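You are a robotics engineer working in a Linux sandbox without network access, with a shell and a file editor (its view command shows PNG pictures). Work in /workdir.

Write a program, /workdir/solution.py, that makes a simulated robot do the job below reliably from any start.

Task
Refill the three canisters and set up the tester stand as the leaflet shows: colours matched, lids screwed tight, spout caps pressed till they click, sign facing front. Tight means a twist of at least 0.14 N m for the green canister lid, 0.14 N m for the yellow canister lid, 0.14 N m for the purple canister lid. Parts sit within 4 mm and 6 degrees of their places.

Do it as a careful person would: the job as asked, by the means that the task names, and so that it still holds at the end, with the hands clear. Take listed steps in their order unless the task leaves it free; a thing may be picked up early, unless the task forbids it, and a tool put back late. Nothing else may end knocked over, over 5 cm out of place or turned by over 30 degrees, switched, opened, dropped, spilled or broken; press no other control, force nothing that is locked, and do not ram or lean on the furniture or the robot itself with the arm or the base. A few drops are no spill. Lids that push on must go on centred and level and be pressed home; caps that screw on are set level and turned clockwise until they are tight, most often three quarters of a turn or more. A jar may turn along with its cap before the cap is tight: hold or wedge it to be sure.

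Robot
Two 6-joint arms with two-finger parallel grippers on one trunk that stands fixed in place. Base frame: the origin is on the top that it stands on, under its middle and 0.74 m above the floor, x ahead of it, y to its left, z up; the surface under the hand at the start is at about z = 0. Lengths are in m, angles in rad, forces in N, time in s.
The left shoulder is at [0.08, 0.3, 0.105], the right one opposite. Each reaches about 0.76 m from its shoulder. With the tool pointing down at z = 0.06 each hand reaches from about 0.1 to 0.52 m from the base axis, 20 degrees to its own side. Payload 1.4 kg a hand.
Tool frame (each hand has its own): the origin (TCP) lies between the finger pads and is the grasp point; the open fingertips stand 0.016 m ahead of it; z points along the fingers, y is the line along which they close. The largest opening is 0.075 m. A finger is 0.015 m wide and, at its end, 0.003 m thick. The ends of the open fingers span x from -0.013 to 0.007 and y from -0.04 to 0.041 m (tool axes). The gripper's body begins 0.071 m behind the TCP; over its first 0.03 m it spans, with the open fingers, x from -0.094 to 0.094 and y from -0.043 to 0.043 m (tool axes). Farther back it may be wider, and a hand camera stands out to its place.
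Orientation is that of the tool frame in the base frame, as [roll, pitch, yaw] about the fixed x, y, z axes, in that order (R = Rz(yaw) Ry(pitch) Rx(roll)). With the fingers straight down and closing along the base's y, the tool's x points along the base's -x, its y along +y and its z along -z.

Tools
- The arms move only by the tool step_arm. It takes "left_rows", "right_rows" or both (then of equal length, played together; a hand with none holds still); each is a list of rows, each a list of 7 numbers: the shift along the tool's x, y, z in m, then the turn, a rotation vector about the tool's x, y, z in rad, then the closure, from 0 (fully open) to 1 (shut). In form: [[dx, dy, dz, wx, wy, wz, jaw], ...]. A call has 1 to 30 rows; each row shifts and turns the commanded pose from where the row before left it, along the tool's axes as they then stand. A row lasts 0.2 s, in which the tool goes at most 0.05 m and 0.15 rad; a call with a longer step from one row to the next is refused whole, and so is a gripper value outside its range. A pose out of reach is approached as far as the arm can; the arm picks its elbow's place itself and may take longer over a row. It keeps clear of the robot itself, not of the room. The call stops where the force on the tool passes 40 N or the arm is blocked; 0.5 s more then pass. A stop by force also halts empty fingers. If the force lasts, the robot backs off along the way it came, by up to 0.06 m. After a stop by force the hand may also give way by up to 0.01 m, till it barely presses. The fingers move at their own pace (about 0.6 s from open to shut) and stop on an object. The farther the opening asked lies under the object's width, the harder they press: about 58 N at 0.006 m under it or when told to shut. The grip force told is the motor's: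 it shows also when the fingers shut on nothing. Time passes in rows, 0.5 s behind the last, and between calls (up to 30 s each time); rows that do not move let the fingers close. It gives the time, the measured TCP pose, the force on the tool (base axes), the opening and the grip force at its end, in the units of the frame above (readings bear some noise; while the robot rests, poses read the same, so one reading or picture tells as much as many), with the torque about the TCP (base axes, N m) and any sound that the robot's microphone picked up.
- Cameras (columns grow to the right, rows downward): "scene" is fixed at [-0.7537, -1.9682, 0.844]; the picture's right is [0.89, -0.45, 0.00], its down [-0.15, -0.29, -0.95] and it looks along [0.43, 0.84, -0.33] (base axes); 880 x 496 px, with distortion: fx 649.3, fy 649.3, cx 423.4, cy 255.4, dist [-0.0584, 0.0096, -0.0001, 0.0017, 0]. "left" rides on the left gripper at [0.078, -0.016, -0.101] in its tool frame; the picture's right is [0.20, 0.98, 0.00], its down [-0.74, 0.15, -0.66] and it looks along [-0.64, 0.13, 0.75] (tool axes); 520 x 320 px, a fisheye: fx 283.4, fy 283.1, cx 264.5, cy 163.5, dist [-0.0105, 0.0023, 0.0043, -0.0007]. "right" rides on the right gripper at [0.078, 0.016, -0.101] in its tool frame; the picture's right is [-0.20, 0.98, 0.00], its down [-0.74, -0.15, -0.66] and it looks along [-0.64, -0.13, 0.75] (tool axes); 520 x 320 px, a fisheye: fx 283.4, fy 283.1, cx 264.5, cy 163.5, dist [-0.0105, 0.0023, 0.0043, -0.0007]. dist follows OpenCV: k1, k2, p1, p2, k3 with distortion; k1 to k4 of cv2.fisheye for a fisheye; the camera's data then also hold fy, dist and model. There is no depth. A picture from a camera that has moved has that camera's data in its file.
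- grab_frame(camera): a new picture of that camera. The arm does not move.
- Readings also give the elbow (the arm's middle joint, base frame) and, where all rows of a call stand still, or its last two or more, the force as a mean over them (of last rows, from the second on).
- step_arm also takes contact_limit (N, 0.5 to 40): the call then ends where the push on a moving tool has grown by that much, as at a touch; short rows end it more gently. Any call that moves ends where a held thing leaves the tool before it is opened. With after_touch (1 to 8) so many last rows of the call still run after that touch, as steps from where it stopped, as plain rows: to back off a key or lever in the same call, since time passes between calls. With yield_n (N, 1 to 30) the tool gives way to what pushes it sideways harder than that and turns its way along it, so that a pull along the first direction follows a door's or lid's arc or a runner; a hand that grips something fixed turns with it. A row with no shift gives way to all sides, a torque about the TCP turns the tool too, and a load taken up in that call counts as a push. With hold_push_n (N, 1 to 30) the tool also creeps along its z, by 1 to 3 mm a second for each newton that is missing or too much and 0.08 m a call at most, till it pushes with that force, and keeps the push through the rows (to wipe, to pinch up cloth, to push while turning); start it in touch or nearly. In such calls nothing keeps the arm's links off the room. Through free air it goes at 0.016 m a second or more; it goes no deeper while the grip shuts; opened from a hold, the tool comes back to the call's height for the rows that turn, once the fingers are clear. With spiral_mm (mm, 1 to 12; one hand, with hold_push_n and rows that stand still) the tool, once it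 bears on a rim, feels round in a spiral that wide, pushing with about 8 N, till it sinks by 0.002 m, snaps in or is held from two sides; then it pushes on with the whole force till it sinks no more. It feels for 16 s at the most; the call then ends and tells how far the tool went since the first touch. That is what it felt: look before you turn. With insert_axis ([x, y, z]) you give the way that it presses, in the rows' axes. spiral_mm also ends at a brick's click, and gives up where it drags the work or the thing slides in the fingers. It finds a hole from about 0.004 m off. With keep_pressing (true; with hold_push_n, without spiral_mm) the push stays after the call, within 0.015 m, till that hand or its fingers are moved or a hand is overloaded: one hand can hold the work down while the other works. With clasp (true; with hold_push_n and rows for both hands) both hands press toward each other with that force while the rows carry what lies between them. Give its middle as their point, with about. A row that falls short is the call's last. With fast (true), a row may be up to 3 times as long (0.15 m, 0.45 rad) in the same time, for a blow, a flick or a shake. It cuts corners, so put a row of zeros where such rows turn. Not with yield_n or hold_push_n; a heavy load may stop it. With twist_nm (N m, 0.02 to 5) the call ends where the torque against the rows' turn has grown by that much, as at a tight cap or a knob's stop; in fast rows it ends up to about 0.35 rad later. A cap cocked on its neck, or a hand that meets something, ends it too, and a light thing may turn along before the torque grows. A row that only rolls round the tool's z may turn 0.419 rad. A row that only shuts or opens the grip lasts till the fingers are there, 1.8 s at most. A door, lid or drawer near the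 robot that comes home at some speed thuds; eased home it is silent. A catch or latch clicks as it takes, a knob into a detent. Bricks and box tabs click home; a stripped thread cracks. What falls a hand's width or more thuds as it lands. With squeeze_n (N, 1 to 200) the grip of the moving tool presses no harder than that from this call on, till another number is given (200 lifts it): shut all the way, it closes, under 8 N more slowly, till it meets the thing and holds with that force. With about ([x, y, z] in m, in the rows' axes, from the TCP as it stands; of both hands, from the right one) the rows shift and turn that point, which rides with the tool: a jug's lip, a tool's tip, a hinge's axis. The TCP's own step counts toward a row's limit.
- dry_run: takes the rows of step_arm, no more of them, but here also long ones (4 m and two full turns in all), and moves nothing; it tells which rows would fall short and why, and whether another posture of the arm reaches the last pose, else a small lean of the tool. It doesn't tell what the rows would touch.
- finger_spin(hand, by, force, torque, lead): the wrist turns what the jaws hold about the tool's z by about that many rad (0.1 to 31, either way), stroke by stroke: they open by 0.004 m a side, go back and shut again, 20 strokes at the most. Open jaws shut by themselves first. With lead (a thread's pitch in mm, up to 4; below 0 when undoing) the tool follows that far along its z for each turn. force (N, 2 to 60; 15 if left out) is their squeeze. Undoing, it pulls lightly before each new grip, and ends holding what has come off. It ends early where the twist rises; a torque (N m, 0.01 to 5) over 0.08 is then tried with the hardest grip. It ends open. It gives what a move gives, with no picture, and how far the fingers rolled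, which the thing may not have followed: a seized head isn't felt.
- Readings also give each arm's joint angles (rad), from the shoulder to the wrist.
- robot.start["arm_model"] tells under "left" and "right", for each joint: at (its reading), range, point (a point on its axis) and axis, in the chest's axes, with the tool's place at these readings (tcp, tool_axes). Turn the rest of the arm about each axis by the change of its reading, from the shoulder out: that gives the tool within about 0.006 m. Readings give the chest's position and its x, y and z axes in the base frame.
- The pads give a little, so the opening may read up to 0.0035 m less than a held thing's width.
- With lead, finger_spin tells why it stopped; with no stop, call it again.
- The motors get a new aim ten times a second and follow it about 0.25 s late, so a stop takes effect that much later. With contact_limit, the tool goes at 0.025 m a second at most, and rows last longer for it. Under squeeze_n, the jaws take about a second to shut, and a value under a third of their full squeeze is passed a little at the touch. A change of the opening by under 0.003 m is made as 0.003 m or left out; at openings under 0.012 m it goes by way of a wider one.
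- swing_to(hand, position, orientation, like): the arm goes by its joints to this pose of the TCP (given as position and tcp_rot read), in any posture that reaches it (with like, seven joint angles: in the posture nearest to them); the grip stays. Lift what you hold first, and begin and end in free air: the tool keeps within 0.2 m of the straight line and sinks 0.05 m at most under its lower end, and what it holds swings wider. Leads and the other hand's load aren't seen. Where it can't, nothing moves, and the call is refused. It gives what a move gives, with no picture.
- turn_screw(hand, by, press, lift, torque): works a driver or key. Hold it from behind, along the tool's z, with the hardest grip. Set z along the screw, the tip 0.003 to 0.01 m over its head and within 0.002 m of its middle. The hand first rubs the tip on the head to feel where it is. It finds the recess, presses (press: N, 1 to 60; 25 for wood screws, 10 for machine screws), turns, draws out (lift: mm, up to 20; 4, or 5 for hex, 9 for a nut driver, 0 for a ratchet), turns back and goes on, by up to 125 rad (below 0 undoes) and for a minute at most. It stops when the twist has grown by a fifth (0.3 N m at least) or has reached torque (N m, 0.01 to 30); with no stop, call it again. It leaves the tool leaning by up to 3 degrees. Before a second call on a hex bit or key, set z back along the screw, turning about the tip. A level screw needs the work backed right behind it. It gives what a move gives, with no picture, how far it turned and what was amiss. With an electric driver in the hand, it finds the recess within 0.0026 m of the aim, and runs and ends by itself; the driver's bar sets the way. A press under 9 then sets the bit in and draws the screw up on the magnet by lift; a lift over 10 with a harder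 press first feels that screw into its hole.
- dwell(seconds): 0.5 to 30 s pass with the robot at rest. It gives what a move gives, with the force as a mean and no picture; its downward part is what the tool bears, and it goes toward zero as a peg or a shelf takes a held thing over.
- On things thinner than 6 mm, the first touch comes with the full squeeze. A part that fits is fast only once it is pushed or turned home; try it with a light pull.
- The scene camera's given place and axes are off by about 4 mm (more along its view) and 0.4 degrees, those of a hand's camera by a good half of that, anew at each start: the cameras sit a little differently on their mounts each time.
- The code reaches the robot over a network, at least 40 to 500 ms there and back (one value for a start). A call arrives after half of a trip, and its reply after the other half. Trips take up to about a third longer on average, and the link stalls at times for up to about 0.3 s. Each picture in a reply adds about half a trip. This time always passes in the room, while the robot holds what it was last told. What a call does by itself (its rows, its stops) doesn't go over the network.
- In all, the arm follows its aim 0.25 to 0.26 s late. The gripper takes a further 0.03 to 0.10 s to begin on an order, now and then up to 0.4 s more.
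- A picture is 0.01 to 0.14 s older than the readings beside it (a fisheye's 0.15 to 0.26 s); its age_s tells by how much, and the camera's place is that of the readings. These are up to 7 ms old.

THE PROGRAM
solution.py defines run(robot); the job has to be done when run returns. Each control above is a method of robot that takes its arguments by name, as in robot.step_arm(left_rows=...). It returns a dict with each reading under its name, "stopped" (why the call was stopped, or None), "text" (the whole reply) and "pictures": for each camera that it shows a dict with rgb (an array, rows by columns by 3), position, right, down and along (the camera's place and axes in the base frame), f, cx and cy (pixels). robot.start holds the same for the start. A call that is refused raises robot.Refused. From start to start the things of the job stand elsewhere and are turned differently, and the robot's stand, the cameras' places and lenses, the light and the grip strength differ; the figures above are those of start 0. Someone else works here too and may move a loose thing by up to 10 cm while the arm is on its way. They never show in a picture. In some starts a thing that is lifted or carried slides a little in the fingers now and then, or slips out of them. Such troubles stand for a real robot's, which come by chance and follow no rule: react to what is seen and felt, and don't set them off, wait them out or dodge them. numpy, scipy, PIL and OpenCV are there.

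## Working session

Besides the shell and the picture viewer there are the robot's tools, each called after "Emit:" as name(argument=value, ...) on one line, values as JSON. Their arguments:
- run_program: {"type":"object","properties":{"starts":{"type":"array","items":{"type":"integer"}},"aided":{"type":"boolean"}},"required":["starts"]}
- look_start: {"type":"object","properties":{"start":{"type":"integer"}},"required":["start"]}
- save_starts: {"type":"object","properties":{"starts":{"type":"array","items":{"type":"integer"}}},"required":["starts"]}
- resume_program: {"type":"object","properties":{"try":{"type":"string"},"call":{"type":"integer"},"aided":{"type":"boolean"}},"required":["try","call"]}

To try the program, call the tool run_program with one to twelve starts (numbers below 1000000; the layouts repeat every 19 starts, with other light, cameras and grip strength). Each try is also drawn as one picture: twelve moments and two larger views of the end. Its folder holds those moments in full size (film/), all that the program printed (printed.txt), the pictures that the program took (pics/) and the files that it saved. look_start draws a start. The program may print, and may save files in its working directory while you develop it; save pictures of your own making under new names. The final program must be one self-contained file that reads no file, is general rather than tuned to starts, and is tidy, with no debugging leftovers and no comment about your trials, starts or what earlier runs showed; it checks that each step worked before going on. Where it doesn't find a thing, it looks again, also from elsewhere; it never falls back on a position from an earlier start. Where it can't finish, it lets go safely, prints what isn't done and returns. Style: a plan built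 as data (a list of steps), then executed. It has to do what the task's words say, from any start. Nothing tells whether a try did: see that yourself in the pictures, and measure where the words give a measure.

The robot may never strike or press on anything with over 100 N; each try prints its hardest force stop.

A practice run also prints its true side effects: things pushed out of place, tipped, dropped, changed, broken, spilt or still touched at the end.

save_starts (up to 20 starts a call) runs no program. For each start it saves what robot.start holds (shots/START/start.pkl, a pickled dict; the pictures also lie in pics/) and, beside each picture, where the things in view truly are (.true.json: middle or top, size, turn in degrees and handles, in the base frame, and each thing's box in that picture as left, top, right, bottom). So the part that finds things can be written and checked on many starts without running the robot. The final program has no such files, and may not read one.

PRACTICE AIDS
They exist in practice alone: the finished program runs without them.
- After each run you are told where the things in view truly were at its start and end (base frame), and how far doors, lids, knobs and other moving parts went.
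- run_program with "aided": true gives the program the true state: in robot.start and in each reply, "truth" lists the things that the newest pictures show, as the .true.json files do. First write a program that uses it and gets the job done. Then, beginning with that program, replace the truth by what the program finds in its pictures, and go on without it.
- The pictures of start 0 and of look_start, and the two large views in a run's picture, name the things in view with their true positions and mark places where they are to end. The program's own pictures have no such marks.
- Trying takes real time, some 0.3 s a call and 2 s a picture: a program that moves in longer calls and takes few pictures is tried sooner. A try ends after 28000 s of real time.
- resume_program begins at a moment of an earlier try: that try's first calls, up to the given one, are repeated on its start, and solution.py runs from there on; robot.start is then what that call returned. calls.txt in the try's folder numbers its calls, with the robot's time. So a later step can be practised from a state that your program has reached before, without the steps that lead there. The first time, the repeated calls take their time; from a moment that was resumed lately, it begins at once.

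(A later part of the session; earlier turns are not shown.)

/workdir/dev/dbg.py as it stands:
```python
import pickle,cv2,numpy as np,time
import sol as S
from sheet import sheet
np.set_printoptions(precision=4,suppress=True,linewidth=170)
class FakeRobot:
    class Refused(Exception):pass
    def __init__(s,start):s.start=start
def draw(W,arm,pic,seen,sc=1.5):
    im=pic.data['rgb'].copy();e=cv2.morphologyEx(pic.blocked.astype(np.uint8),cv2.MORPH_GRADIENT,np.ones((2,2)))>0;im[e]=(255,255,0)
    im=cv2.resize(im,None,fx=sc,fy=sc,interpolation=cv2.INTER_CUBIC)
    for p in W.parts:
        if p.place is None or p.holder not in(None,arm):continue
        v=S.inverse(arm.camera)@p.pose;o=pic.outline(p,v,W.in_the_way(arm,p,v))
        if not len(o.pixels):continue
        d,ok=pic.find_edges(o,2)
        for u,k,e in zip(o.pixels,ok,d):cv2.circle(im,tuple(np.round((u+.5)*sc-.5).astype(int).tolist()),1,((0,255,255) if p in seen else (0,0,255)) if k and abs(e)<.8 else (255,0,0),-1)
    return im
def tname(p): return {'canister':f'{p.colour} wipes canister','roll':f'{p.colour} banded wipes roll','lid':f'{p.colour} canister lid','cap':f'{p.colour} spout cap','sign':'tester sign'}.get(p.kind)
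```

```bash
cd /workdir/dev; wc -l src/*.py harness.py ex.py; cat build.sh; cat src/1_head.py src/2_arm.py
```

```text
  241 src/1_head.py
  207 src/2_arm.py
  381 src/3_vision.py
  204 src/4_plan.py
  227 src/5_job.py
   71 harness.py
   23 ex.py
 1354 total
#!/bin/bash
cd /workdir/dev; cat src/[0-9]*.py > sol.py
"""Refill the three wipes canisters and set up the tester stand as its leaflet shows.

The hand cameras find every part by fitting its outline to the edges in their pictures.
One Kalman filter holds the parts' poses together with the errors of both arms' readings,
so each picture also calibrates the arm that took it. The job is a list of steps, and each
step is checked by sight or feel before the next begins. Units are m, rad, N and s.
"""
import itertools
from collections import namedtuple

import cv2
import numpy as np
from scipy.ndimage import binary_closing, minimum_filter1d
from scipy.spatial.distance import cdist
from scipy.spatial.transform import Rotation

COLOURS = ("green", "yellow", "purple")
UP = np.array([0.0, 0.0, 1.0])


class Trouble(Exception):
    """An action did not work out; the step may be tried again."""


# ---------------------------------------------------------------- poses

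def turn(vector):
    return cv2.Rodrigues(np.asarray(vector, float))[0]


def turn_vector(matrix):
    return Rotation.from_matrix(matrix).as_rotvec()


def pose(position=(0, 0, 0), axes=np.eye(3)):
    result = np.eye(4)
    result[:3, :3], result[:3, 3] = axes, position
    return result


def inverse(frame):
    return pose(-frame[:3, :3].T @ frame[:3, 3], frame[:3, :3].T)


def twist_pose(twist):
    return pose(twist[:3], turn(twist[3:]))


def adjoint(frame):
    """Takes a small shift and turn in the frame's own axes to the outer axes."""
    axes = frame[:3, :3]
    return np.block([[axes, np.cross(frame[:3, 3], axes.T).T], [np.zeros((3, 3)), axes]])


def apply(frame, points):
    return np.asarray(points) @ frame[:3, :3].T + frame[:3, 3]


def shifted(frame, shift):
    return pose(frame[:3, 3] + shift, frame[:3, :3])


def turned(frame, vector, pivot):
    axes = turn(vector)
    return pose(pivot - axes @ pivot, axes) @ frame


def blend(first, second, share):
    swing = turn_vector(second[:3, :3] @ first[:3, :3].T)
    return pose(first[:3, 3] + share * (second[:3, 3] - first[:3, 3]), turn(share * swing) @ first[:3, :3])


def nearest_axes(columns):
    left, _, right = np.linalg.svd(np.array(columns, float).T)
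    return left @ right


def tool_axes(heading, lean):
    """Fingers down, leaning towards the heading and closing across it."""
    return turn(UP * heading) @ turn([0, -lean, 0]) @ np.diag([-1.0, 1.0, -1.0])


def lean_of(frame):
    """The angle between a frame's z and the vertical."""
    return float(np.arccos(np.clip(frame[2, 2], -1, 1)))


def length(vector):
    return float(np.linalg.norm(vector))


# ---------------------------------------------------------------- the parts' shapes
# Each has its origin under its middle, with z up. An edge's shade names what lies on its
# inner side: a colour, "own" for the part's colour, "light", "dark" or "any".

Tube = namedtuple("Tube", "y inner outer bottom top")
Box = namedtuple("Box", "low high")
Circle = namedtuple("Circle", "y radius z outward upward shade")
Flank = namedtuple("Flank", "radius bottom top shade")
Line = namedtuple("Line", "start end inward facing shade")
Shape = namedtuple("Shape", "solids edges width height colour_z")

RING_Y = {"green": 0.095, "yellow": 0.0, "purple": -0.095}
PLATE_Z, RING_Z, SLOT_X, RAIL_Z, BLOCK_SLOT_Z = 0.006, 0.03, -0.066, 0.0153, 0.005


def rectangle(x0, x1, y, z, sense, shade, facing=0):
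    """Four level edges. With facing, each counts only from its outer (1) or inner (-1) side."""
    sides = [((x0, -y), (x0, y), (1, 0)), ((x1, -y), (x1, y), (-1, 0)),
             ((x0, y), (x1, y), (0, -1)), ((x0, -y), (x1, -y), (0, 1))]
    return [Line((*a, z), (*b, z), (sense * u, sense * v, 0), (-facing * u, -facing * v, 0) if facing else UP, shade)
            for a, b, (u, v) in sides]


def stand_shape():
    solids = [Box((-0.078, -0.145, 0), (0.039, 0.145, PLATE_Z)),
              Box((SLOT_X - 0.006, -0.08, 0), (SLOT_X + 0.006, 0.08, RAIL_Z))]
    edges = (rectangle(-0.0775, 0.0391, 0.1444, PLATE_Z, 1, "dark", -1) + rectangle(-0.0775, 0.0391, 0.1444, 0, 1, "dark", 1)
             + rectangle(SLOT_X - 0.006, SLOT_X + 0.006, 0.0796, RAIL_Z, 1, "light")
             + rectangle(SLOT_X - 0.0019, SLOT_X + 0.0019, 0.0755, RAIL_Z, -1, "light"))
    for colour, y in RING_Y.items():
        solids.append(Tube(y, 0.0282, 0.032, 0, RING_Z - 0.0005))
        edges += [Circle(y, 0.032, RING_Z, -1, 0, colour), Circle(y, 0.0276, RING_Z - 0.002, 1, 0, colour),
                  Circle(y, 0.032, PLATE_Z, 0, 1, colour), Circle(y, 0.0277, PLATE_Z, 0, 1, colour)]
    return Shape(solids, edges, 0.29, RING_Z, 0.02)


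def sign_shape():
    """A thin red board along y, with its printed face towards -x."""
    x, y, z = 0.0015, 0.075, 0.045
    edges = [Line((-x, -y, z), (-x, y, z), (1, 0, 0), UP, "own"), Line((x, -y, z), (x, y, z), (-1, 0, 0), (-1, 0, 0), "own")]
    edges += [Line((-x, end, z), (x, end, z), (0, -np.sign(end), 0), (-1, 0, 0), "own") for end in (-y, y)]
    for side, shade in ((1, "own"), (-1, "any")):
        for end in (-y, y):
            edges += [Line((side * x, 0.7 * end, 0), (side * x, end, 0), UP, (side, 0, 0), shade),
                      Line((side * x, end, 0), (side * x, end, z), (0, -np.sign(end), 0), (side, 0, 0), shade)]
    return Shape([Box((-x, -y, 0), (x, y, z))], edges, 2 * x, z, 0.035)


def fingers_shape():
    """The edges of the open fingers that their own camera sees, in the tool frame."""
    edges = []
    for side in (-1, 1):
        edges.append(Line((-0.0088, side * 0.0375, 0.012), (-0.0389, side * 0.0375, -0.03), (1, 0, 0), (1, 0, 0), "dark"))
        edges += [Line((0.0076, side * y0, z0), (0.0076, side * y1, z1), (0, -side, 0), (1, 0, 0), "dark")
                  for y0, z0, y1, z1 in ((0.0396, 0.012, 0.0426, -0.005), (0.0434, -0.012, 0.0549, -0.04))]
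    return Shape([], edges, 0, 0, 0.1)


SHAPES = {
    "fingers": fingers_shape(),
    "stand": stand_shape(),
    "sign": sign_shape(),
    "block": Shape([Box((-0.016, -0.05, 0), (0.016, 0.05, 0.015))], [], 0.032, 0.015, 0),
    "canister": Shape([Tube(0, 0.0238, 0.0262, 0, 0.099)],
                      [Circle(0, 0.0264, 0.0003, 0, 1, "light"), Circle(0, 0.0266, 0.0106, 0, 1, "own"),
                       Circle(0, 0.0267, 0.0814, 0, -1, "own"), Flank(0.0268, 0.015, 0.077, "own"),
                       Circle(0, 0.0268, 0.0999, -1, 0, "light"), Circle(0, 0.0232, 0.0989, 1, 0, "light")], 0.053, 0.1, 0.046),
    "roll": Shape([Tube(0, 0, 0.0212, 0, 0.0816), Tube(0, 0, 0.005, 0, 0.101)],
                  [Circle(0, 0.0219, 0.0157, 0, 1, "own"), Circle(0, 0.0219, 0.0543, 0, -1, "own"), Flank(0.022, 0.019, 0.051, "own"),
                   Flank(0.022, 0.057, 0.079, "any"), Circle(0, 0.0211, 0.0815, -1, 0, "light")], 0.044, 0.101, 0.035),
    "lid": Shape([Tube(0, 0.009, 0.0306, 0, 0.0167), Tube(0, 0.009, 0.012, 0, 0.023)],
                 [Circle(0, 0.0307, 0, 0, 1, "own"), Circle(0, 0.0307, 0.0168, -1, 0, "own"),
                  Circle(0, 0.0088, 0.023, 1, 0, "own")], 0.0612, 0.023, 0.012),
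    "cap": Shape([Tube(0, 0, 0.0163, 0, 0.013)],
                 [Circle(0, 0.0163, 0.0003, 0, 1, "own"), Circle(0, 0.0164, 0.013, -1, 0, "own")], 0.0326, 0.014, 0.009),
}


def sample_edge(edge, eye):
    """Points on an edge as seen from the eye, with its direction and the way to its inner side."""
    if isinstance(edge, Circle):
        angles = np.linspace(0, 2 * np.pi, 48 if edge.radius > 0.01 else 20, endpoint=False)
        out = np.c_[np.cos(angles), np.sin(angles), 0 * angles]
        return out * edge.radius + [0, edge.y, edge.z], np.cross(UP, out), out * edge.outward + UP * edge.upward
    if isinstance(edge, Flank):
        spread = np.arccos(min(1, edge.radius / max(length(eye[:2]), 1e-6)))
        angles = np.arctan2(eye[1], eye[0]) + np.repeat([-spread, spread], 12)
        out = np.c_[np.cos(angles), np.sin(angles), 0 * angles]
        return out * edge.radius + np.outer(np.tile(np.linspace(edge.bottom, edge.top, 12), 2), UP), out * 0 + UP, -out
    run = np.subtract(edge.end, edge.start)
    count = int(np.clip(length(run) / 0.005, 2, 24))
    points = edge.start + np.outer((np.arange(count) + 0.5) / count, run)
    if np.dot(eye - edge.start, edge.facing) < 0:
        points = points[:0]
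    return points, points * 0 + run / length(run), points * 0 + edge.inward


def hides(solid, eye, points, grow):
    """Which points the solid, grown by so much, hides from the eye."""
    ray = points - eye
    ray[np.abs(ray) < 1e-9] = 1e-9
    if isinstance(solid, Box):
        ends = np.array([(np.array(solid.low) - grow - eye) / ray, (np.array(solid.high) + grow - eye) / ray])
        return np.maximum(ends.min(0).max(1), 0) < np.minimum(ends.max(0).min(1), 1)
    ends = np.clip((np.array([[solid.bottom - grow], [solid.top + grow]]) - eye[2]) / ray[:, 2], 0, 1)
    first, last = ends.min(0), ends.max(0)
    start, ray = eye[:2] - [0, solid.y], ray[:, :2]
    closest = np.clip(-(ray @ start) / (ray ** 2).sum(1), first, last)
    radii = np.linalg.norm(start + np.array([first, closest, last])[..., None] * ray, axis=2)
    return (last > first) & (radii[1] < solid.outer + grow) & (radii.max(0) > solid.inner - grow)


def distance_to(solid, points):
    if isinstance(solid, Box):
        outside = np.maximum(solid.low - points, points - solid.high)
    else:
        outside = np.stack([np.hypot(points[..., 0], points[..., 1] - solid.y) - solid.outer,
                            np.maximum(solid.bottom - points[..., 2], points[..., 2] - solid.top)], -1)
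    return np.linalg.norm(np.maximum(outside, 0), axis=-1) + np.minimum(outside.max(-1), 0)


def surface_points(solid):
    if isinstance(solid, Box):
        return np.array(list(itertools.product(*map(np.linspace, solid.low, solid.high, (2, 9, 3)))))
    angles = np.linspace(0, 2 * np.pi, 10, endpoint=False)
    return np.array([[radius * np.cos(a), solid.y + radius * np.sin(a), z] for z in np.linspace(solid.bottom, solid.top, 4)
                     for radius, a in [(0, 0), *itertools.product([solid.outer], angles)]])


class Part:
    """A thing on the bench. While an arm holds it, its place is told in that tool's frame."""

    def __init__(self, kind, colour=None):
        self.kind, self.colour, self.shape = kind, colour, SHAPES[kind]
        self.name = f"{colour} {kind}" if colour in COLOURS else kind
        self.place = None
        self.lost_at = np.array([0.3, 0, 0])
        self.holder = None
        self.support = None
        self.states = None

    @property
    def pose(self):
        return self.holder.tool @ self.place if self.holder else self.place

    @property
    def position(self):
        return self.pose[:3, 3]


# ---------------------------------------------------------------- the arms

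JOINTS = [0, 1, 3, 4, 5, 6]
SQUARE = np.array([0, 0, 1, 1, 1, 0]) * np.pi / 2
STIFFNESS = np.array([80, 80, 80, 10, 10, 10])
OPEN_GAP = 0.075
# A finger's sections, in the tool frame: z, its two ends in x, and its thickness.
FINGER = [(0.016, -0.007, 0.0075, 0.003), (0.0, -0.018, 0.0075, 0.005), (-0.015, -0.029, 0.008, 0.008),
          (-0.03, -0.041, 0.008, 0.014), (-0.045, -0.062, 0.008, 0.023), (-0.06, -0.095, 0.008, 0.029)]
PAD = np.array([-0.001, 0.0, 0.008])
# An arm's errors: joint offsets, play in the joints, and the poses of its base and its tool.
OFFSETS, PLAY, BASE, TOOL = (slice(6 * i, 6 * i + 6) for i in range(4))
PLAY_SPREAD = 0.0022
ERROR_SPREAD = np.repeat([0.025, PLAY_SPREAD, 0.007, 0.015, 0.005, 0.01], [6, 6, 3, 3, 3, 3])


def finger_points(gap, side, count=2):
    return np.array([[x, side * (gap / 2 + y), z] for z, back, front, thickness in FINGER
                     for x in np.linspace(back, front, count) for y in (0, thickness)])


class Arm:
    """One arm: its kinematics, its calibration and the calls that move it."""

    def __init__(self, link, side):
        self.link, self.side = link, side
        start = link.reading
        model, chest = start["arm_model"][side], np.array(start["chest position"])
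        self.limits = np.array(model["range"])[JOINTS]
        self.zero = np.array(model["at"])[JOINTS]
        self.pivots = np.array(model["point"])[JOINTS] + chest
        self.axes = np.array([axis / length(axis) for axis in np.array(model["axis"])[JOINTS]])
        self.tip = pose(model["tcp"] + chest, nearest_axes(model["tool_axes"]))
        self.tip, self.pivots, self.axes = self.chain(SQUARE)
        self.zero = SQUARE
        told = pose(self.read("position"), Rotation.from_euler("xyz", self.read("tcp_rot")).as_matrix())
        camera = start["pictures"][side]
        self.mount = inverse(told) @ pose(camera["position"], nearest_axes([camera[k] for k in ("right", "down", "along")]))
        self.mount_checked = False
        self.errors = np.zeros(len(ERROR_SPREAD))
        self.states = None
        self.seen_at = self.joints
        self.aim = self.chain(self.joints)[0]
        self.jaw = 0.0
        self.load = None

    def read(self, name):
        return self.link.reading[f"{self.side}_{name}"]

    @property
    def joints(self):
        return np.array(self.read("joint angles"))[JOINTS]

    @property
    def gap(self):
        return self.read("finger_gap")

    @property
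    def tool(self):
        return self.true_tool(self.joints)

    @property
    def camera(self):
        return self.tool @ self.mount

    def chain(self, joints):
        """The uncalibrated tool pose, and a point on each joint's axis with its direction."""
        frame, pivots, axes = np.eye(4), [], []
        for pivot, axis, angle in zip(self.pivots, self.axes, joints - self.zero):
            pivots.append(apply(frame, pivot))
            axes.append(frame[:3, :3] @ axis)
            frame = frame @ turned(np.eye(4), axis * angle, pivot)
        return frame @ self.tip, np.array(pivots), np.array(axes)

    def base_error(self):
        return pose(self.pivots[0]) @ twist_pose(self.errors[BASE]) @ pose(-self.pivots[0])

    def true_tool(self, joints):
        frame = self.chain(joints + self.errors[OFFSETS] + self.errors[PLAY])[0]
        return self.base_error() @ frame @ twist_pose(self.errors[TOOL])

    def error_twists(self):
        """How each error moves the hand, as twists in the base frame."""
        _, pivots, axes = self.chain(self.joints + self.errors[OFFSETS])
        joints = adjoint(self.base_error()) @ np.vstack([np.cross(pivots, axes).T, axes.T])
        return np.hstack([joints, joints, adjoint(pose(self.pivots[0])), adjoint(self.tool)])

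    def solve(self, tool, margin=0.02):
        """The joint readings that put the tool truly at this pose, or None."""
        frame = inverse(self.base_error()) @ tool @ inverse(twist_pose(self.errors[TOOL])) @ inverse(self.tip)
        base, shoulder, elbow, wrist = self.pivots[:4]
        hub = np.array([*self.pivots[5, :2], self.pivots[4, 2]])
        centre = apply(frame, hub) - base
        heading = np.arctan2(centre[1], centre[0])
        rest = turn(-UP * heading) @ frame[:3, :3]
        pitch = np.arctan2(rest[0, 2], rest[2, 2])
        reach = turn(-UP * heading) @ centre + base - turn([0, pitch, 0]) @ (hub - wrist) - shoulder
        upper, fore = length(elbow - shoulder), length(wrist - elbow)
        cosine = (reach @ reach - upper ** 2 - fore ** 2) / (2 * upper * fore)
        if abs(cosine) > 0.96:
            return None
        bend = np.arccos(cosine)
        lift = np.arctan2(reach[0], reach[2]) - np.arctan2(fore * np.sin(bend), upper + fore * cosine)
        bend -= np.arctan2((wrist - elbow)[0], (wrist - elbow)[2])
        joints = SQUARE - self.errors[OFFSETS] - self.errors[PLAY] + [
            heading * self.axes[0, 2], lift, bend, pitch - lift - bend,
            np.arcsin(np.clip(-rest[1, 2], -1, 1)) * self.axes[4, 0], np.arctan2(rest[1, 0], rest[1, 1]) * self.axes[5, 2]]
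        inside = (joints > self.limits[:, 0] + margin) & (joints < self.limits[:, 1] - margin)
        return joints if inside.all() and abs(joints[4] - SQUARE[4]) < 1.3 else None

    def hand_balls(self, gap):
        """Balls (x, y, z, radius) that cover the fingers, gripper and camera, in the tool frame."""
        points = np.vstack([finger_points(gap, side, 6) for side in (-1, 1)]
                           + [list(itertools.product(np.linspace(-0.098, 0.01, 6), np.linspace(-0.045, 0.045, 5), [-0.063, -0.09]))])
        lens = self.mount[:3, 3]
        balls = [[*(lens + [0.009, 0, -0.011]), 0.021], [0.04, lens[1] / 2, -0.12, 0.012], [0.01, 0, -0.123, 0.012]]
        balls += [[-0.044, 0, z, 0.032] for z in (-0.11, -0.145, -0.18)]
        return np.vstack([np.c_[points, np.zeros(len(points))], balls])

    def link_balls(self, joints):
        """Balls along the base and upper arm, and along the forearm and wrist."""
        _, pivots, axes = self.chain(joints + self.errors[OFFSETS])
        near = [[*self.pivots[0, :2], 0.04, 0.055]] + [[*p, 0.042] for p in np.linspace(pivots[1], pivots[2], 8)]
        far = [[*p, 0.04] for p in np.linspace(pivots[2], pivots[3], 7)]
        far.append([*(pivots[4] + 0.02 * axes[4] * self.axes[4, 0]), 0.042])
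        return np.array(near), np.array(far)

    def body_balls(self):
        hand = self.hand_balls(self.gap)
        return np.vstack([np.c_[apply(self.tool, hand[:, :3]), hand[:, 3]], *self.link_balls(self.joints)])

    def strain(self, joints):
        """A cost for a posture that is twisted or close to a joint's end."""
        slack = np.minimum(joints - self.limits[:, 0], self.limits[:, 1] - joints)
        return (np.clip(1 - slack / 0.25, 0, None) ** 2).sum() + 0.08 * joints[5] ** 2 + 0.8 * (joints[4] - SQUARE[4]) ** 2 + max(0, 0.7 - joints[2])

    def play(self, aims, **options):
        """Send the aim through these uncalibrated poses. Only a contact that was asked for may stop it."""
        rows = []
        for aim in aims:
            step = inverse(self.aim) @ aim
            count = int(max(length(step[:3, 3]) / 0.048, length(turn_vector(step[:3, :3])) / 0.145)) + 1
            for stop in [blend(self.aim, aim, (i + 1) / count) for i in range(count)]:
                step = inverse(self.aim) @ stop
                rows.append([*map(float, step[:3, 3]), *map(float, turn_vector(step[:3, :3])), float(self.jaw)])
                self.aim = stop
        for first in range(0, len(rows), 30):
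            stopped = self.link.call("step_arm", **{f"{self.side}_rows": rows[first:first + 30]}, **options)["stopped"]
            if stopped:
                self.aim = self.chain(self.joints)[0]
                if "contact_limit" in options and "left the tool" not in stopped:
                    return
                raise Trouble(f"the {self.side} arm was {stopped}")

    def travel(self, path):
        """Follow joint waypoints through free air."""
        self.play([self.chain(joints)[0] for joints in path])
        self.aim = blend(self.aim, self.chain(self.joints)[0], 0.25)

    def aim_for(self, tool, force=0.0):
        """Where to aim so that the soft joints keep the tool at a true pose while its pads press down so hard."""
        joints = self.solve(tool, -0.2)
        if joints is None:
            raise Trouble(f"the {self.side} arm cannot reach there")
        _, pivots, axes = self.chain(joints + self.errors[OFFSETS])
        return self.chain(joints - force * np.cross(axes, apply(tool, PAD) - pivots)[:, 2] / STIFFNESS)[0]

    def move(self, tools, **options):
        """Go through these true poses, keeping the aim's present lead over the tool."""
        lead = inverse(self.chain(self.joints)[0]) @ self.aim
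        self.play([self.aim_for(tool) @ lead for tool in tools], **options)

    def press(self, tools, force):
        self.play([self.aim_for(tool, force) for tool in tools])

    def steer(self, tool, within, tries=2):
        """Close in on a pose by the joints' readings."""
        for _ in range(tries):
            miss = inverse(self.tool) @ tool
            if length(miss[:3, 3]) > within or length(turn_vector(miss[:3, :3])) > 12 * within:
                self.move([tool])

    def set_gap(self, gap, **options):
        self.jaw = float(np.clip(1 - gap / OPEN_GAP, 0, 1))
        self.play([self.aim], **options)

    def grips(self, part):
        return -0.005 < self.gap - part.shape.width < 0.004


class Link:
    """The calls to the robot, with the newest readings and what was heard."""

    def __init__(self, robot):
        self.robot, self.reading = robot, dict(robot.start)
        self.sounds = []

    def call(self, name, **arguments):
        try:
            reply = getattr(self.robot, name)(**arguments)
        except self.robot.Refused as refusal:
            raise Trouble(f"{name} was refused: {refusal}") from None
        self.reading.update(reply)
        self.sounds += [word for word in ("click", "thud", "crack") if word in reply["text"]]
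        return reply
```

```bash
cd /workdir/dev; cat src/3_vision.py
```

```text
# ---------------------------------------------------------------- pictures

Outline = namedtuple("Outline", "points pixels normals shades")
Fit = namedtuple("Fit", "twist information evidence share count")


class Picture:
    """A hand camera's picture, with a map of each shade and of what the fingers hide."""

    def __init__(self, data, arm):
        self.data = data
        self.image = cv2.GaussianBlur(data["rgb"].astype(np.float32), (0, 0), 0.6)
        self.size = np.array(self.image.shape[1::-1])
        self.blocked = np.zeros(self.size[::-1], bool)
        logs = np.log(self.image + 12)
        tint = logs[..., 1] - (logs[..., 0] + logs[..., 2]) / 2
        bench = (tint > 0.08) & (tint < 0.25)
        if bench.mean() > 0.03:
            logs += np.log([122, 147, 133], dtype=np.float32) - np.median(logs[bench], axis=0)
        red, green, blue = logs.transpose(2, 0, 1)
        self.shades = {
            "green": np.minimum(green - red - 0.19, green - blue - 0.1) / 0.22,
            "yellow": (np.minimum(red, green) - blue - 3 * np.maximum(0, red - green - 0.3)) / 0.4,
            "purple": np.minimum(blue - green, 2.5 * (red - green + 0.12)) / 0.25,
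            "red": (red - green - 0.15 - 1.5 * np.maximum(0, np.abs(green - blue) - 0.15)) / 0.25,
            "light": 3 * (red - 4.6) - 8 * np.minimum(np.abs(green - red), 0.2), "dark": 3 * (4.9 - green), "any": np.ones_like(red)}
        self.bench = (np.abs(green - red - 0.186) < 0.07) & (np.abs(green - blue - 0.1) < 0.06) & (green > 4.3)
        if not arm.mount_checked and arm.gap > OPEN_GAP - 0.001:
            self.check_mount(arm)
        self.blocked = self.finger_mask(arm)

    def project(self, points):
        data = self.data
        radius = np.hypot(points[..., 0], points[..., 1]) + 1e-12
        angle = np.arctan2(radius, points[..., 2])
        scale = angle * np.polyval([*data["dist"][::-1], 1], angle ** 2) / radius
        return points[..., :2] * scale[..., None] * [data["f"], data["fy"]] + [data["cx"], data["cy"]]

    def rays(self, pixels):
        data = self.data
        flat = (pixels - np.array([data["cx"], data["cy"]])) / [data["f"], data["fy"]]
        bent = np.linalg.norm(flat, axis=1) + 1e-12
        angle = bent / np.polyval([*data["dist"][::-1], 1], bent ** 2)
        return np.c_[flat * (np.sin(angle) / bent)[:, None], np.cos(angle)]

    def check_mount(self, arm):
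        """Correct the camera's place on the hand by where it sees the open fingers."""
        fit = self.fit(Part("fingers"), inverse(arm.mount), np.diag(np.repeat([0.0025, 0.003], 3) ** 2), [])
        if fit and fit.share > 0.85:
            arm.mount, arm.mount_checked = inverse(twist_pose(fit.twist)) @ arm.mount, True

    def finger_mask(self, arm):
        mask = np.zeros(self.size[::-1], np.uint8)
        for side in (-1, 1):
            sections = self.project(apply(inverse(arm.mount), finger_points(arm.gap, side))).reshape(-1, 4, 2)
            for pair in zip(sections, sections[1:]):
                cv2.fillConvexPoly(mask, cv2.convexHull(np.vstack(pair).astype(np.int32)), 1)
        mask[int(0.84 * self.size[1]):] = 1
        return cv2.dilate(mask, cv2.getStructuringElement(cv2.MORPH_ELLIPSE, (9, 9))) > 0

    def shows(self, pixels):
        inside = ((pixels > 3) & (pixels < self.size - 4)).all(1)
        inside[inside] = ~self.blocked[pixels[inside, 1].astype(int), pixels[inside, 0].astype(int)]
        return inside

    def shade_at(self, shades, pixels):
        """Each row of pixels read in its own shade's map."""
        pixels = pixels.astype(np.float32)
        values = np.zeros(pixels.shape[:2], np.float32)
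        for shade in set(shades):
            rows = shades == shade
            values[rows] = cv2.remap(self.shades[shade], pixels[rows], None, cv2.INTER_LINEAR, borderMode=cv2.BORDER_REPLICATE)
        return values

    def outline(self, part, view, others):
        """The part's visible edges if it stood at the pose `view` in the camera frame."""
        eye = inverse(view)[:3, 3]
        pieces = [sample_edge(edge, eye) for edge in part.shape.edges]
        points, along, inward = (np.vstack(column) for column in zip(*pieces))
        shades = np.repeat([part.colour if e.shade == "own" else e.shade for e in part.shape.edges], [len(p[0]) for p in pieces])
        seen = apply(view, points)
        pixels = self.project(seen)
        along, inward = (self.project(apply(view, points + 1e-4 * way)) - pixels for way in (along, inward))
        normals = along[:, ::-1] * [1, -1] / (np.linalg.norm(along, axis=1)[:, None] + 1e-12)
        breadth = (normals * inward).sum(1) * np.linalg.norm(seen, axis=1) / (1e-4 * self.data["f"])
        keep = self.shows(pixels) & (np.abs(breadth) > 0.12)
        for solid in part.shape.solids:
            keep[keep] = ~hides(solid, eye, points[keep], -0.0005)
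        for other, other_view in others:
            into = inverse(other_view)
            for solid in other.shape.solids:
                keep[keep] = ~hides(solid, into[:3, 3], apply(into, seen[keep]), 0.002)
        return Outline(points[keep], pixels[keep], -np.sign(breadth[keep])[:, None] * normals[keep], shades[keep])

    def best_shift(self, outline, reach):
        """The shift in the picture that lays the outline best on its shades."""
        pixels, normals, shades = (column[::1 + len(outline.pixels) // 150] for column in outline[1:])
        steps = np.linspace(-reach, reach, 2 * min(int(reach / 1.5) + 1, 15) + 1)
        shifts = np.array(list(itertools.product(steps, steps)))
        inner, outer = (np.clip(self.shade_at(shades, (pixels + way * normals)[:, None] + shifts), 0.2, 1.2) for way in (-1.8, 2.2))
        weights = np.where(np.isin(shades, ("light", "dark")), 0.5, 1)
        return shifts[np.argmax(weights @ (inner - outer) * (1 - 0.1 * (shifts ** 2).sum(1) / reach ** 2))]

    def find_edges(self, outline, reach):
        """How far along its normal each point's edge lies, and whether one was found."""
        offsets = np.arange(-reach - 2, reach + 2.01, 0.5)
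        pixels = (outline.pixels[:, None] + offsets[:, None] * outline.normals[:, None]).astype(np.float32)
        profile = cv2.remap(self.image, pixels, None, cv2.INTER_CUBIC, borderMode=cv2.BORDER_REPLICATE)
        profile[outline.shades == "red"] @= np.array([[1, 0, 0], [-1, 0, 0], [0, 0, 0]], np.float32)
        slope = np.linalg.norm(profile[:, 5:-3] - profile[:, 3:-5], axis=2)
        shade = self.shade_at(outline.shades, pixels)
        inner, outer = shade[:, :-8], shade[:, 8:]
        fitting = np.where(np.isin(outline.shades, ("light", "dark"))[:, None], inner > outer + 0.15, inner > 0.7)
        peak = np.pad((slope[:, 1:-1] >= slope[:, :-2]) & (slope[:, 1:-1] > slope[:, 2:]), ((0, 0), (1, 1)))
        offsets = offsets[4:-4]
        merit = (fitting & peak & (slope > 5)) * np.minimum(slope, 25) * np.exp(-0.5 * (offsets / (0.6 * reach)) ** 2)
        rows, best = np.arange(len(merit)), np.clip(merit.argmax(1), 1, len(offsets) - 2)
        before, top, after = (slope[rows, best + i] for i in (-1, 0, 1))
        fine = np.clip(0.5 * (before - after) / np.minimum(before - 2 * top + after, -1e-6), -0.5, 0.5)
        return offsets[best] + 0.5 * fine, merit[rows, best] > 0

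    def pixel_rates(self, points, view):
        """How the points' pixels move with a twist of the part."""
        pixels = self.project(apply(view, points))
        moves = [np.eye(3)[i] for i in range(3)] + [np.cross(np.eye(3)[i], points) for i in range(3)]
        return np.stack([(self.project(apply(view, points + 1e-5 * move)) - pixels) / 1e-5 for move in moves], -1)

    def fit(self, part, view, spread, others):
        """Fit the part's outline, starting from `view` with that covariance. None if out of sight."""
        prior, twist = np.linalg.inv(spread), np.zeros(6)
        grain = max(1.0, 0.2 / length(apply(view, UP * part.shape.colour_z)))
        for reach in (None, 6, 4, 2.5, 2):
            now = view @ twist_pose(twist)
            outline = self.outline(part, now, others)
            if len(outline.points) < 16:
                return None
            rates = self.pixel_rates(outline.points, now)
            if reach is None:
                doubt = np.sqrt(np.einsum("nai,ij,naj->na", rates, spread, rates).max(1).mean())
                misses = outline.normals @ self.best_shift(outline, np.clip(3 * doubt, 4, 45))
                found, scales, noise = np.ones(len(misses), bool), [100], 10.0
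            else:
                misses, found = self.find_edges(outline, np.round(reach * grain))
                scales, noise = grain * np.maximum(reach * 0.6 ** np.arange(5), 0.5), grain
            rates = np.einsum("na,nai->ni", outline.normals, rates)
            misses = misses + rates @ twist
            for scale in scales:
                weights = found / (1 + ((misses - rates @ twist) / scale) ** 2) / noise ** 2
                information, evidence = (rates.T * weights) @ rates, rates.T @ (weights * misses)
                twist = np.linalg.solve(information + prior, evidence)
        agree = found & (np.abs(misses - rates @ twist) < 0.8 * grain)
        return Fit(twist, information, evidence, agree.mean(), int(agree.sum()))

    def patches(self, colour):
        """The pixels of each sizeable patch of a colour."""
        mask = ((self.shades[colour] > 0.9) & ~self.blocked).astype(np.uint8)
        count, labels, stats, _ = cv2.connectedComponentsWithStats(cv2.morphologyEx(mask, cv2.MORPH_CLOSE, np.ones((3, 3))))
        return [np.argwhere(labels == i)[:, ::-1] for i in range(1, count) if stats[i, cv2.CC_STAT_AREA] > 90]

    def covers(self, part, view, pixels):
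        """The share of the pixels that the part would cover."""
        into = inverse(view)
        far = apply(into, self.rays(pixels[::1 + len(pixels) // 150]))
        return np.any([hides(solid, into[:3, 3], far, 0.002) for solid in part.shape.solids], axis=0).mean()


# ---------------------------------------------------------------- what is known of the bench

ON_BENCH = (0.03, 0.03, 0.0003, 0.001, 0.001, 0.2)
SET_DOWN = (0.002, 0.002, 0.002, 0.02, 0.02, 0.02)
IN_HAND = (0.002, 0.0005, 0.002, 0.01, 0.04, 0.015)
CELL = 0.01
GRID = np.stack(np.meshgrid(np.arange(0, 0.72, CELL), np.arange(-1, 1.1, CELL), [0.0], indexing="ij"), -1)[:, :, 0]
LEAFLET_X, LEAFLET_SLOPE = 0.47, 0.33
FIT_NOISE = np.diag(np.repeat([0.00025, 0.003], 3) ** 2)


class World:
    """The parts' poses and the arms' errors, with one covariance over them all."""

    def __init__(self, arms):
        self.arms = arms
        self.stand, self.sign, self.block = Part("stand"), Part("sign", "red"), Part("block")
        self.parts = [self.stand] + [Part(k, c) for k in ("lid", "canister", "roll", "cap") for c in COLOURS] + [self.sign]
        size = 0
        for owner, count in [(arm, len(ERROR_SPREAD)) for arm in arms] + [(part, 6) for part in self.parts]:
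            owner.states, size = slice(size, size + count), size + count
        self.covariance = np.diag(np.r_[ERROR_SPREAD, ERROR_SPREAD, np.zeros(6 * len(self.parts))] ** 2)
        self.votes = np.zeros(GRID.shape[:2])

    def part(self, kind, colour=None):
        return next(p for p in self.parts if p.kind == kind and colour in (None, p.colour))

    def known(self):
        return [part for part in self.parts + [self.block] if part.place is not None]

    def put(self, part, place, spread, holder=None, support=None):
        """Take the part to be at this place, whatever was thought before."""
        part.place, part.holder, part.support = place, holder, support
        self.covariance[part.states, :] = self.covariance[:, part.states] = 0
        self.doubt(part, spread)

    def doubt(self, part, spread):
        """Add doubt about a part's pose, along its own axes or, while it is held, along the tool's at the pads."""
        into = adjoint(inverse(part.place) @ pose(PAD)) if part.holder else np.eye(6)
        self.covariance[part.states, part.states] += into * np.square(spread) @ into.T

    def forget(self, part):
        part.lost_at = part.position
        self.put(part, None, np.zeros(6))

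    def account_for_motion(self, arm):
        """The play in a joint is drawn anew as the joint moves."""
        kept = np.exp(-np.abs(arm.joints - arm.seen_at) / 0.03 - 0.05)
        index = np.arange(arm.states.start, arm.states.stop)[PLAY]
        arm.errors[PLAY] *= kept
        arm.seen_at = arm.joints
        self.covariance[index, :] *= kept[:, None]
        self.covariance[:, index] *= kept
        self.covariance[index, index] += PLAY_SPREAD ** 2 * (1 - kept ** 2)
        self.covariance[arm.states, arm.states] += np.diag((0.01 * ERROR_SPREAD) ** 2)

    def sensitivity(self, arm, part):
        """How the states change the part's pose as that arm's camera sees it."""
        matrix = np.zeros((6, len(self.covariance)))
        if not part.holder:
            matrix[:, arm.states] = -adjoint(inverse(part.pose)) @ arm.error_twists()
        matrix[:, part.states] = np.eye(6)
        return matrix

    def in_the_way(self, arm, part, view):
        """The other parts that may hide this one, each with its pose in the camera frame."""
        into, result = inverse(arm.camera), []
        sight = apply(view, UP * part.shape.height / 2)
        for other in self.known():
            other_view = into @ other.pose
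            middle = apply(other_view, UP * other.shape.height / 2)
            aside = length(middle - sight * np.clip(middle @ sight / (sight @ sight), 0, 1))
            if other is not part and aside < sum(0.16 if p.kind == "stand" else 0.08 for p in (part, other)):
                result.append((other, other_view))
        return result

    def try_fit(self, arm, picture, part):
        view = inverse(arm.camera) @ part.pose
        if length(view[:3, 3]) > 0.62:
            return None
        matrix = self.sensitivity(arm, part)
        spread = matrix @ self.covariance @ matrix.T + FIT_NOISE
        fit = picture.fit(part, view, 2 * spread, self.in_the_way(arm, part, view))
        if fit and fit.twist @ np.linalg.solve(spread, fit.twist) > 40:
            return fit._replace(share=0.0)
        return fit

    def update(self, arm, part, fit):
        matrix = self.sensitivity(arm, part)
        cross = self.covariance @ matrix.T
        gain = cross @ np.linalg.inv(np.eye(6) + fit.information @ (matrix @ cross + FIT_NOISE))
        change = gain @ fit.evidence
        self.covariance -= gain @ fit.information @ cross.T
        self.covariance = (self.covariance + self.covariance.T) / 2
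        for each in self.arms:
            each.errors += change[each.states]
        for each in self.parts:
            if each.place is not None:
                each.place = each.place @ twist_pose(change[each.states])

    def observe(self, arm, picture):
        """Learn from a picture. Returns the parts that it shows where they were expected, or newly."""
        self.account_for_motion(arm)
        self.map_bench(arm, picture)
        seen = []
        for part in self.parts:
            if part.place is not None and part.holder in (None, arm) and not (part.kind == "roll" and part.support):
                fit = self.try_fit(arm, picture, part)
                if fit and fit.share > 0.5 and fit.count >= 16:
                    self.update(arm, part, fit)
                    seen.append(part)
        seen += self.discover(arm, picture, seen)
        if self.sign in seen and not self.sign.holder and not self.sign.support:
            self.block.place = shifted(self.sign.pose, -UP * BLOCK_SLOT_Z)
            self.read_sign(arm, picture)
        return seen

    def map_bench(self, arm, picture):
        """Vote on which cells of the grid are bare bench."""
        camera = arm.camera
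        cells = np.linalg.norm(GRID - camera[:3, 3], axis=2) < 1.7 * camera[2, 3]
        pixels = picture.project(apply(inverse(camera), GRID[cells]))
        shown = picture.shows(pixels)
        cells[cells] = shown
        self.votes[cells] += picture.bench[tuple(pixels[shown, ::-1].T.astype(int))] - 0.4

    def guesses(self, arm, picture, part, colour, patch):
        """Where the part might stand if this patch of colour belongs to it."""
        camera = arm.camera
        rays = picture.rays(patch) @ camera[:3, :3].T
        if rays[:, 2].max() > -0.25:
            return []
        spots = camera[:3, 3] + rays * ((part.shape.colour_z - camera[2, 3]) / rays[:, 2:])
        middle = spots.mean(0) * [1, 1, 0]
        if not 0.02 < middle[0] < 0.66 or np.ptp(spots, axis=0).max() > (0.22 if part.kind != "cap" else 0.07):
            return []
        if part.place is None and middle[0] < LEAFLET_X:
            part.lost_at = middle
        if part.kind == "stand":
            return [pose(middle, turn(UP * yaw)) @ pose([0, -RING_Y[colour], 0]) for yaw in (0, -0.2, 0.2)]
        if part.kind == "sign":
            (x, y), sides, angle = cv2.minAreaRect(spots[:, :2].astype(np.float32))
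            yaw = (np.radians(angle) + np.pi / 2 * (sides[0] > sides[1]) + np.pi / 2) % np.pi - np.pi / 2
            return [pose([x, y, BLOCK_SLOT_Z], turn(UP * yaw))] if max(sides) > 0.125 else []
        if part.shape.height > 0.05:
            towards = (camera[:3, 3] - middle) * [1, 1, 0]
            middle -= 0.3 * part.shape.width * towards / length(towards)
        return [pose(middle)]

    def discover(self, arm, picture, seen):
        """Explain patches of colour by loose parts that were not found where expected."""
        found = []
        for colour in COLOURS + ("red",):
            for patch in picture.patches(colour):
                into = inverse(arm.camera)
                shown = [p for p in self.known() if p in seen + found or p.holder or p.support or p is self.stand]
                if any(picture.covers(p, into @ p.pose, patch) > 0.5 for p in shown if p.colour in (colour, None)):
                    continue
                options = [p for p in self.parts if p not in shown and (p.colour == colour or p is self.stand and colour in COLOURS)]
                trials = [self.try_guess(arm, picture, part, guess, patch)
                          for part in options for guess in self.guesses(arm, picture, part, colour, patch)]
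                trials = [trial for trial in trials if trial]
                if trials:
                    _, part, guess, fit = max(trials, key=lambda trial: trial[0])
                    self.put(part, guess, ON_BENCH)
                    self.update(arm, part, fit)
                    found.append(part)
        return found

    def try_place(self, arm, picture, part, place, spread):
        """How the part would fit the picture if it were at that place."""
        kept = part.place, self.covariance.copy()
        self.put(part, place, spread, part.holder, part.support)
        fit = self.try_fit(arm, picture, part)
        part.place, self.covariance = kept
        return fit

    def try_guess(self, arm, picture, part, guess, patch):
        fit = self.try_place(arm, picture, part, guess, ON_BENCH)
        if fit and fit.share > 0.5:
            guess = guess @ twist_pose(fit.twist * [1, 1, 0, 0, 0, part.kind in ("stand", "sign")])
            fit = self.try_place(arm, picture, part, guess, ON_BENCH)
        if fit and fit.share > (0.7 if part.place is None else 0.78) and fit.count >= (250 if part is self.stand else 32):
            cover = picture.covers(part, inverse(arm.camera) @ guess @ twist_pose(fit.twist), patch)
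            if cover > 0.9:
                return fit.share * cover, part, guess, fit
        return None

    def refit(self, arm, picture, part, places, spread):
        """Take the part to be at whichever of these places fits the picture best. Returns whether any does."""
        trials = [(self.try_place(arm, picture, part, place, spread), place) for place in places]
        trials = [(fit, place) for fit, place in trials if fit and fit.share > 0.6 and fit.count >= 24]
        if trials:
            fit, place = max(trials, key=lambda trial: trial[0].share)
            self.put(part, place, spread, part.holder, part.support)
            self.update(arm, part, fit)
        return bool(trials)

    def refit_load(self, arm, picture):
        """Find the held part again after it has slid or swung between the pads."""
        slides = itertools.product((0, -0.004, 0.004), (0, 0.004, 0.008, 0.012, -0.004), (0, -0.1, 0.1, -0.2, 0.2))
        places = [shifted(turned(arm.load.place, [0, swing, 0], PAD), [x, 0, z]) for x, z, swing in slides]
        return self.refit(arm, picture, arm.load, places, IN_HAND)

    def read_sign(self, arm, picture):
        """The back of the sign is plain red: turn its frame round if the front looks so, or the back does not."""
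        view = inverse(arm.camera) @ self.sign.pose
        eye = inverse(view)[:3, 3]
        pixels = picture.project(apply(view, list(itertools.product([0], np.linspace(-0.06, 0.06, 13), (0.02, 0.027, 0.034)))))
        if abs(eye[0]) > 0.3 * length(eye) and picture.shows(pixels).all():
            plain = (picture.shade_at(np.array(["red"]), pixels[None]) > 0.8).mean() > 0.7
            if plain != (eye[0] > 0):
                self.put(self.sign, self.sign.pose @ pose(axes=turn(UP * np.pi)), (0.002, 0.002, 0.0003, 0.01, 0.01, 0.02))
```

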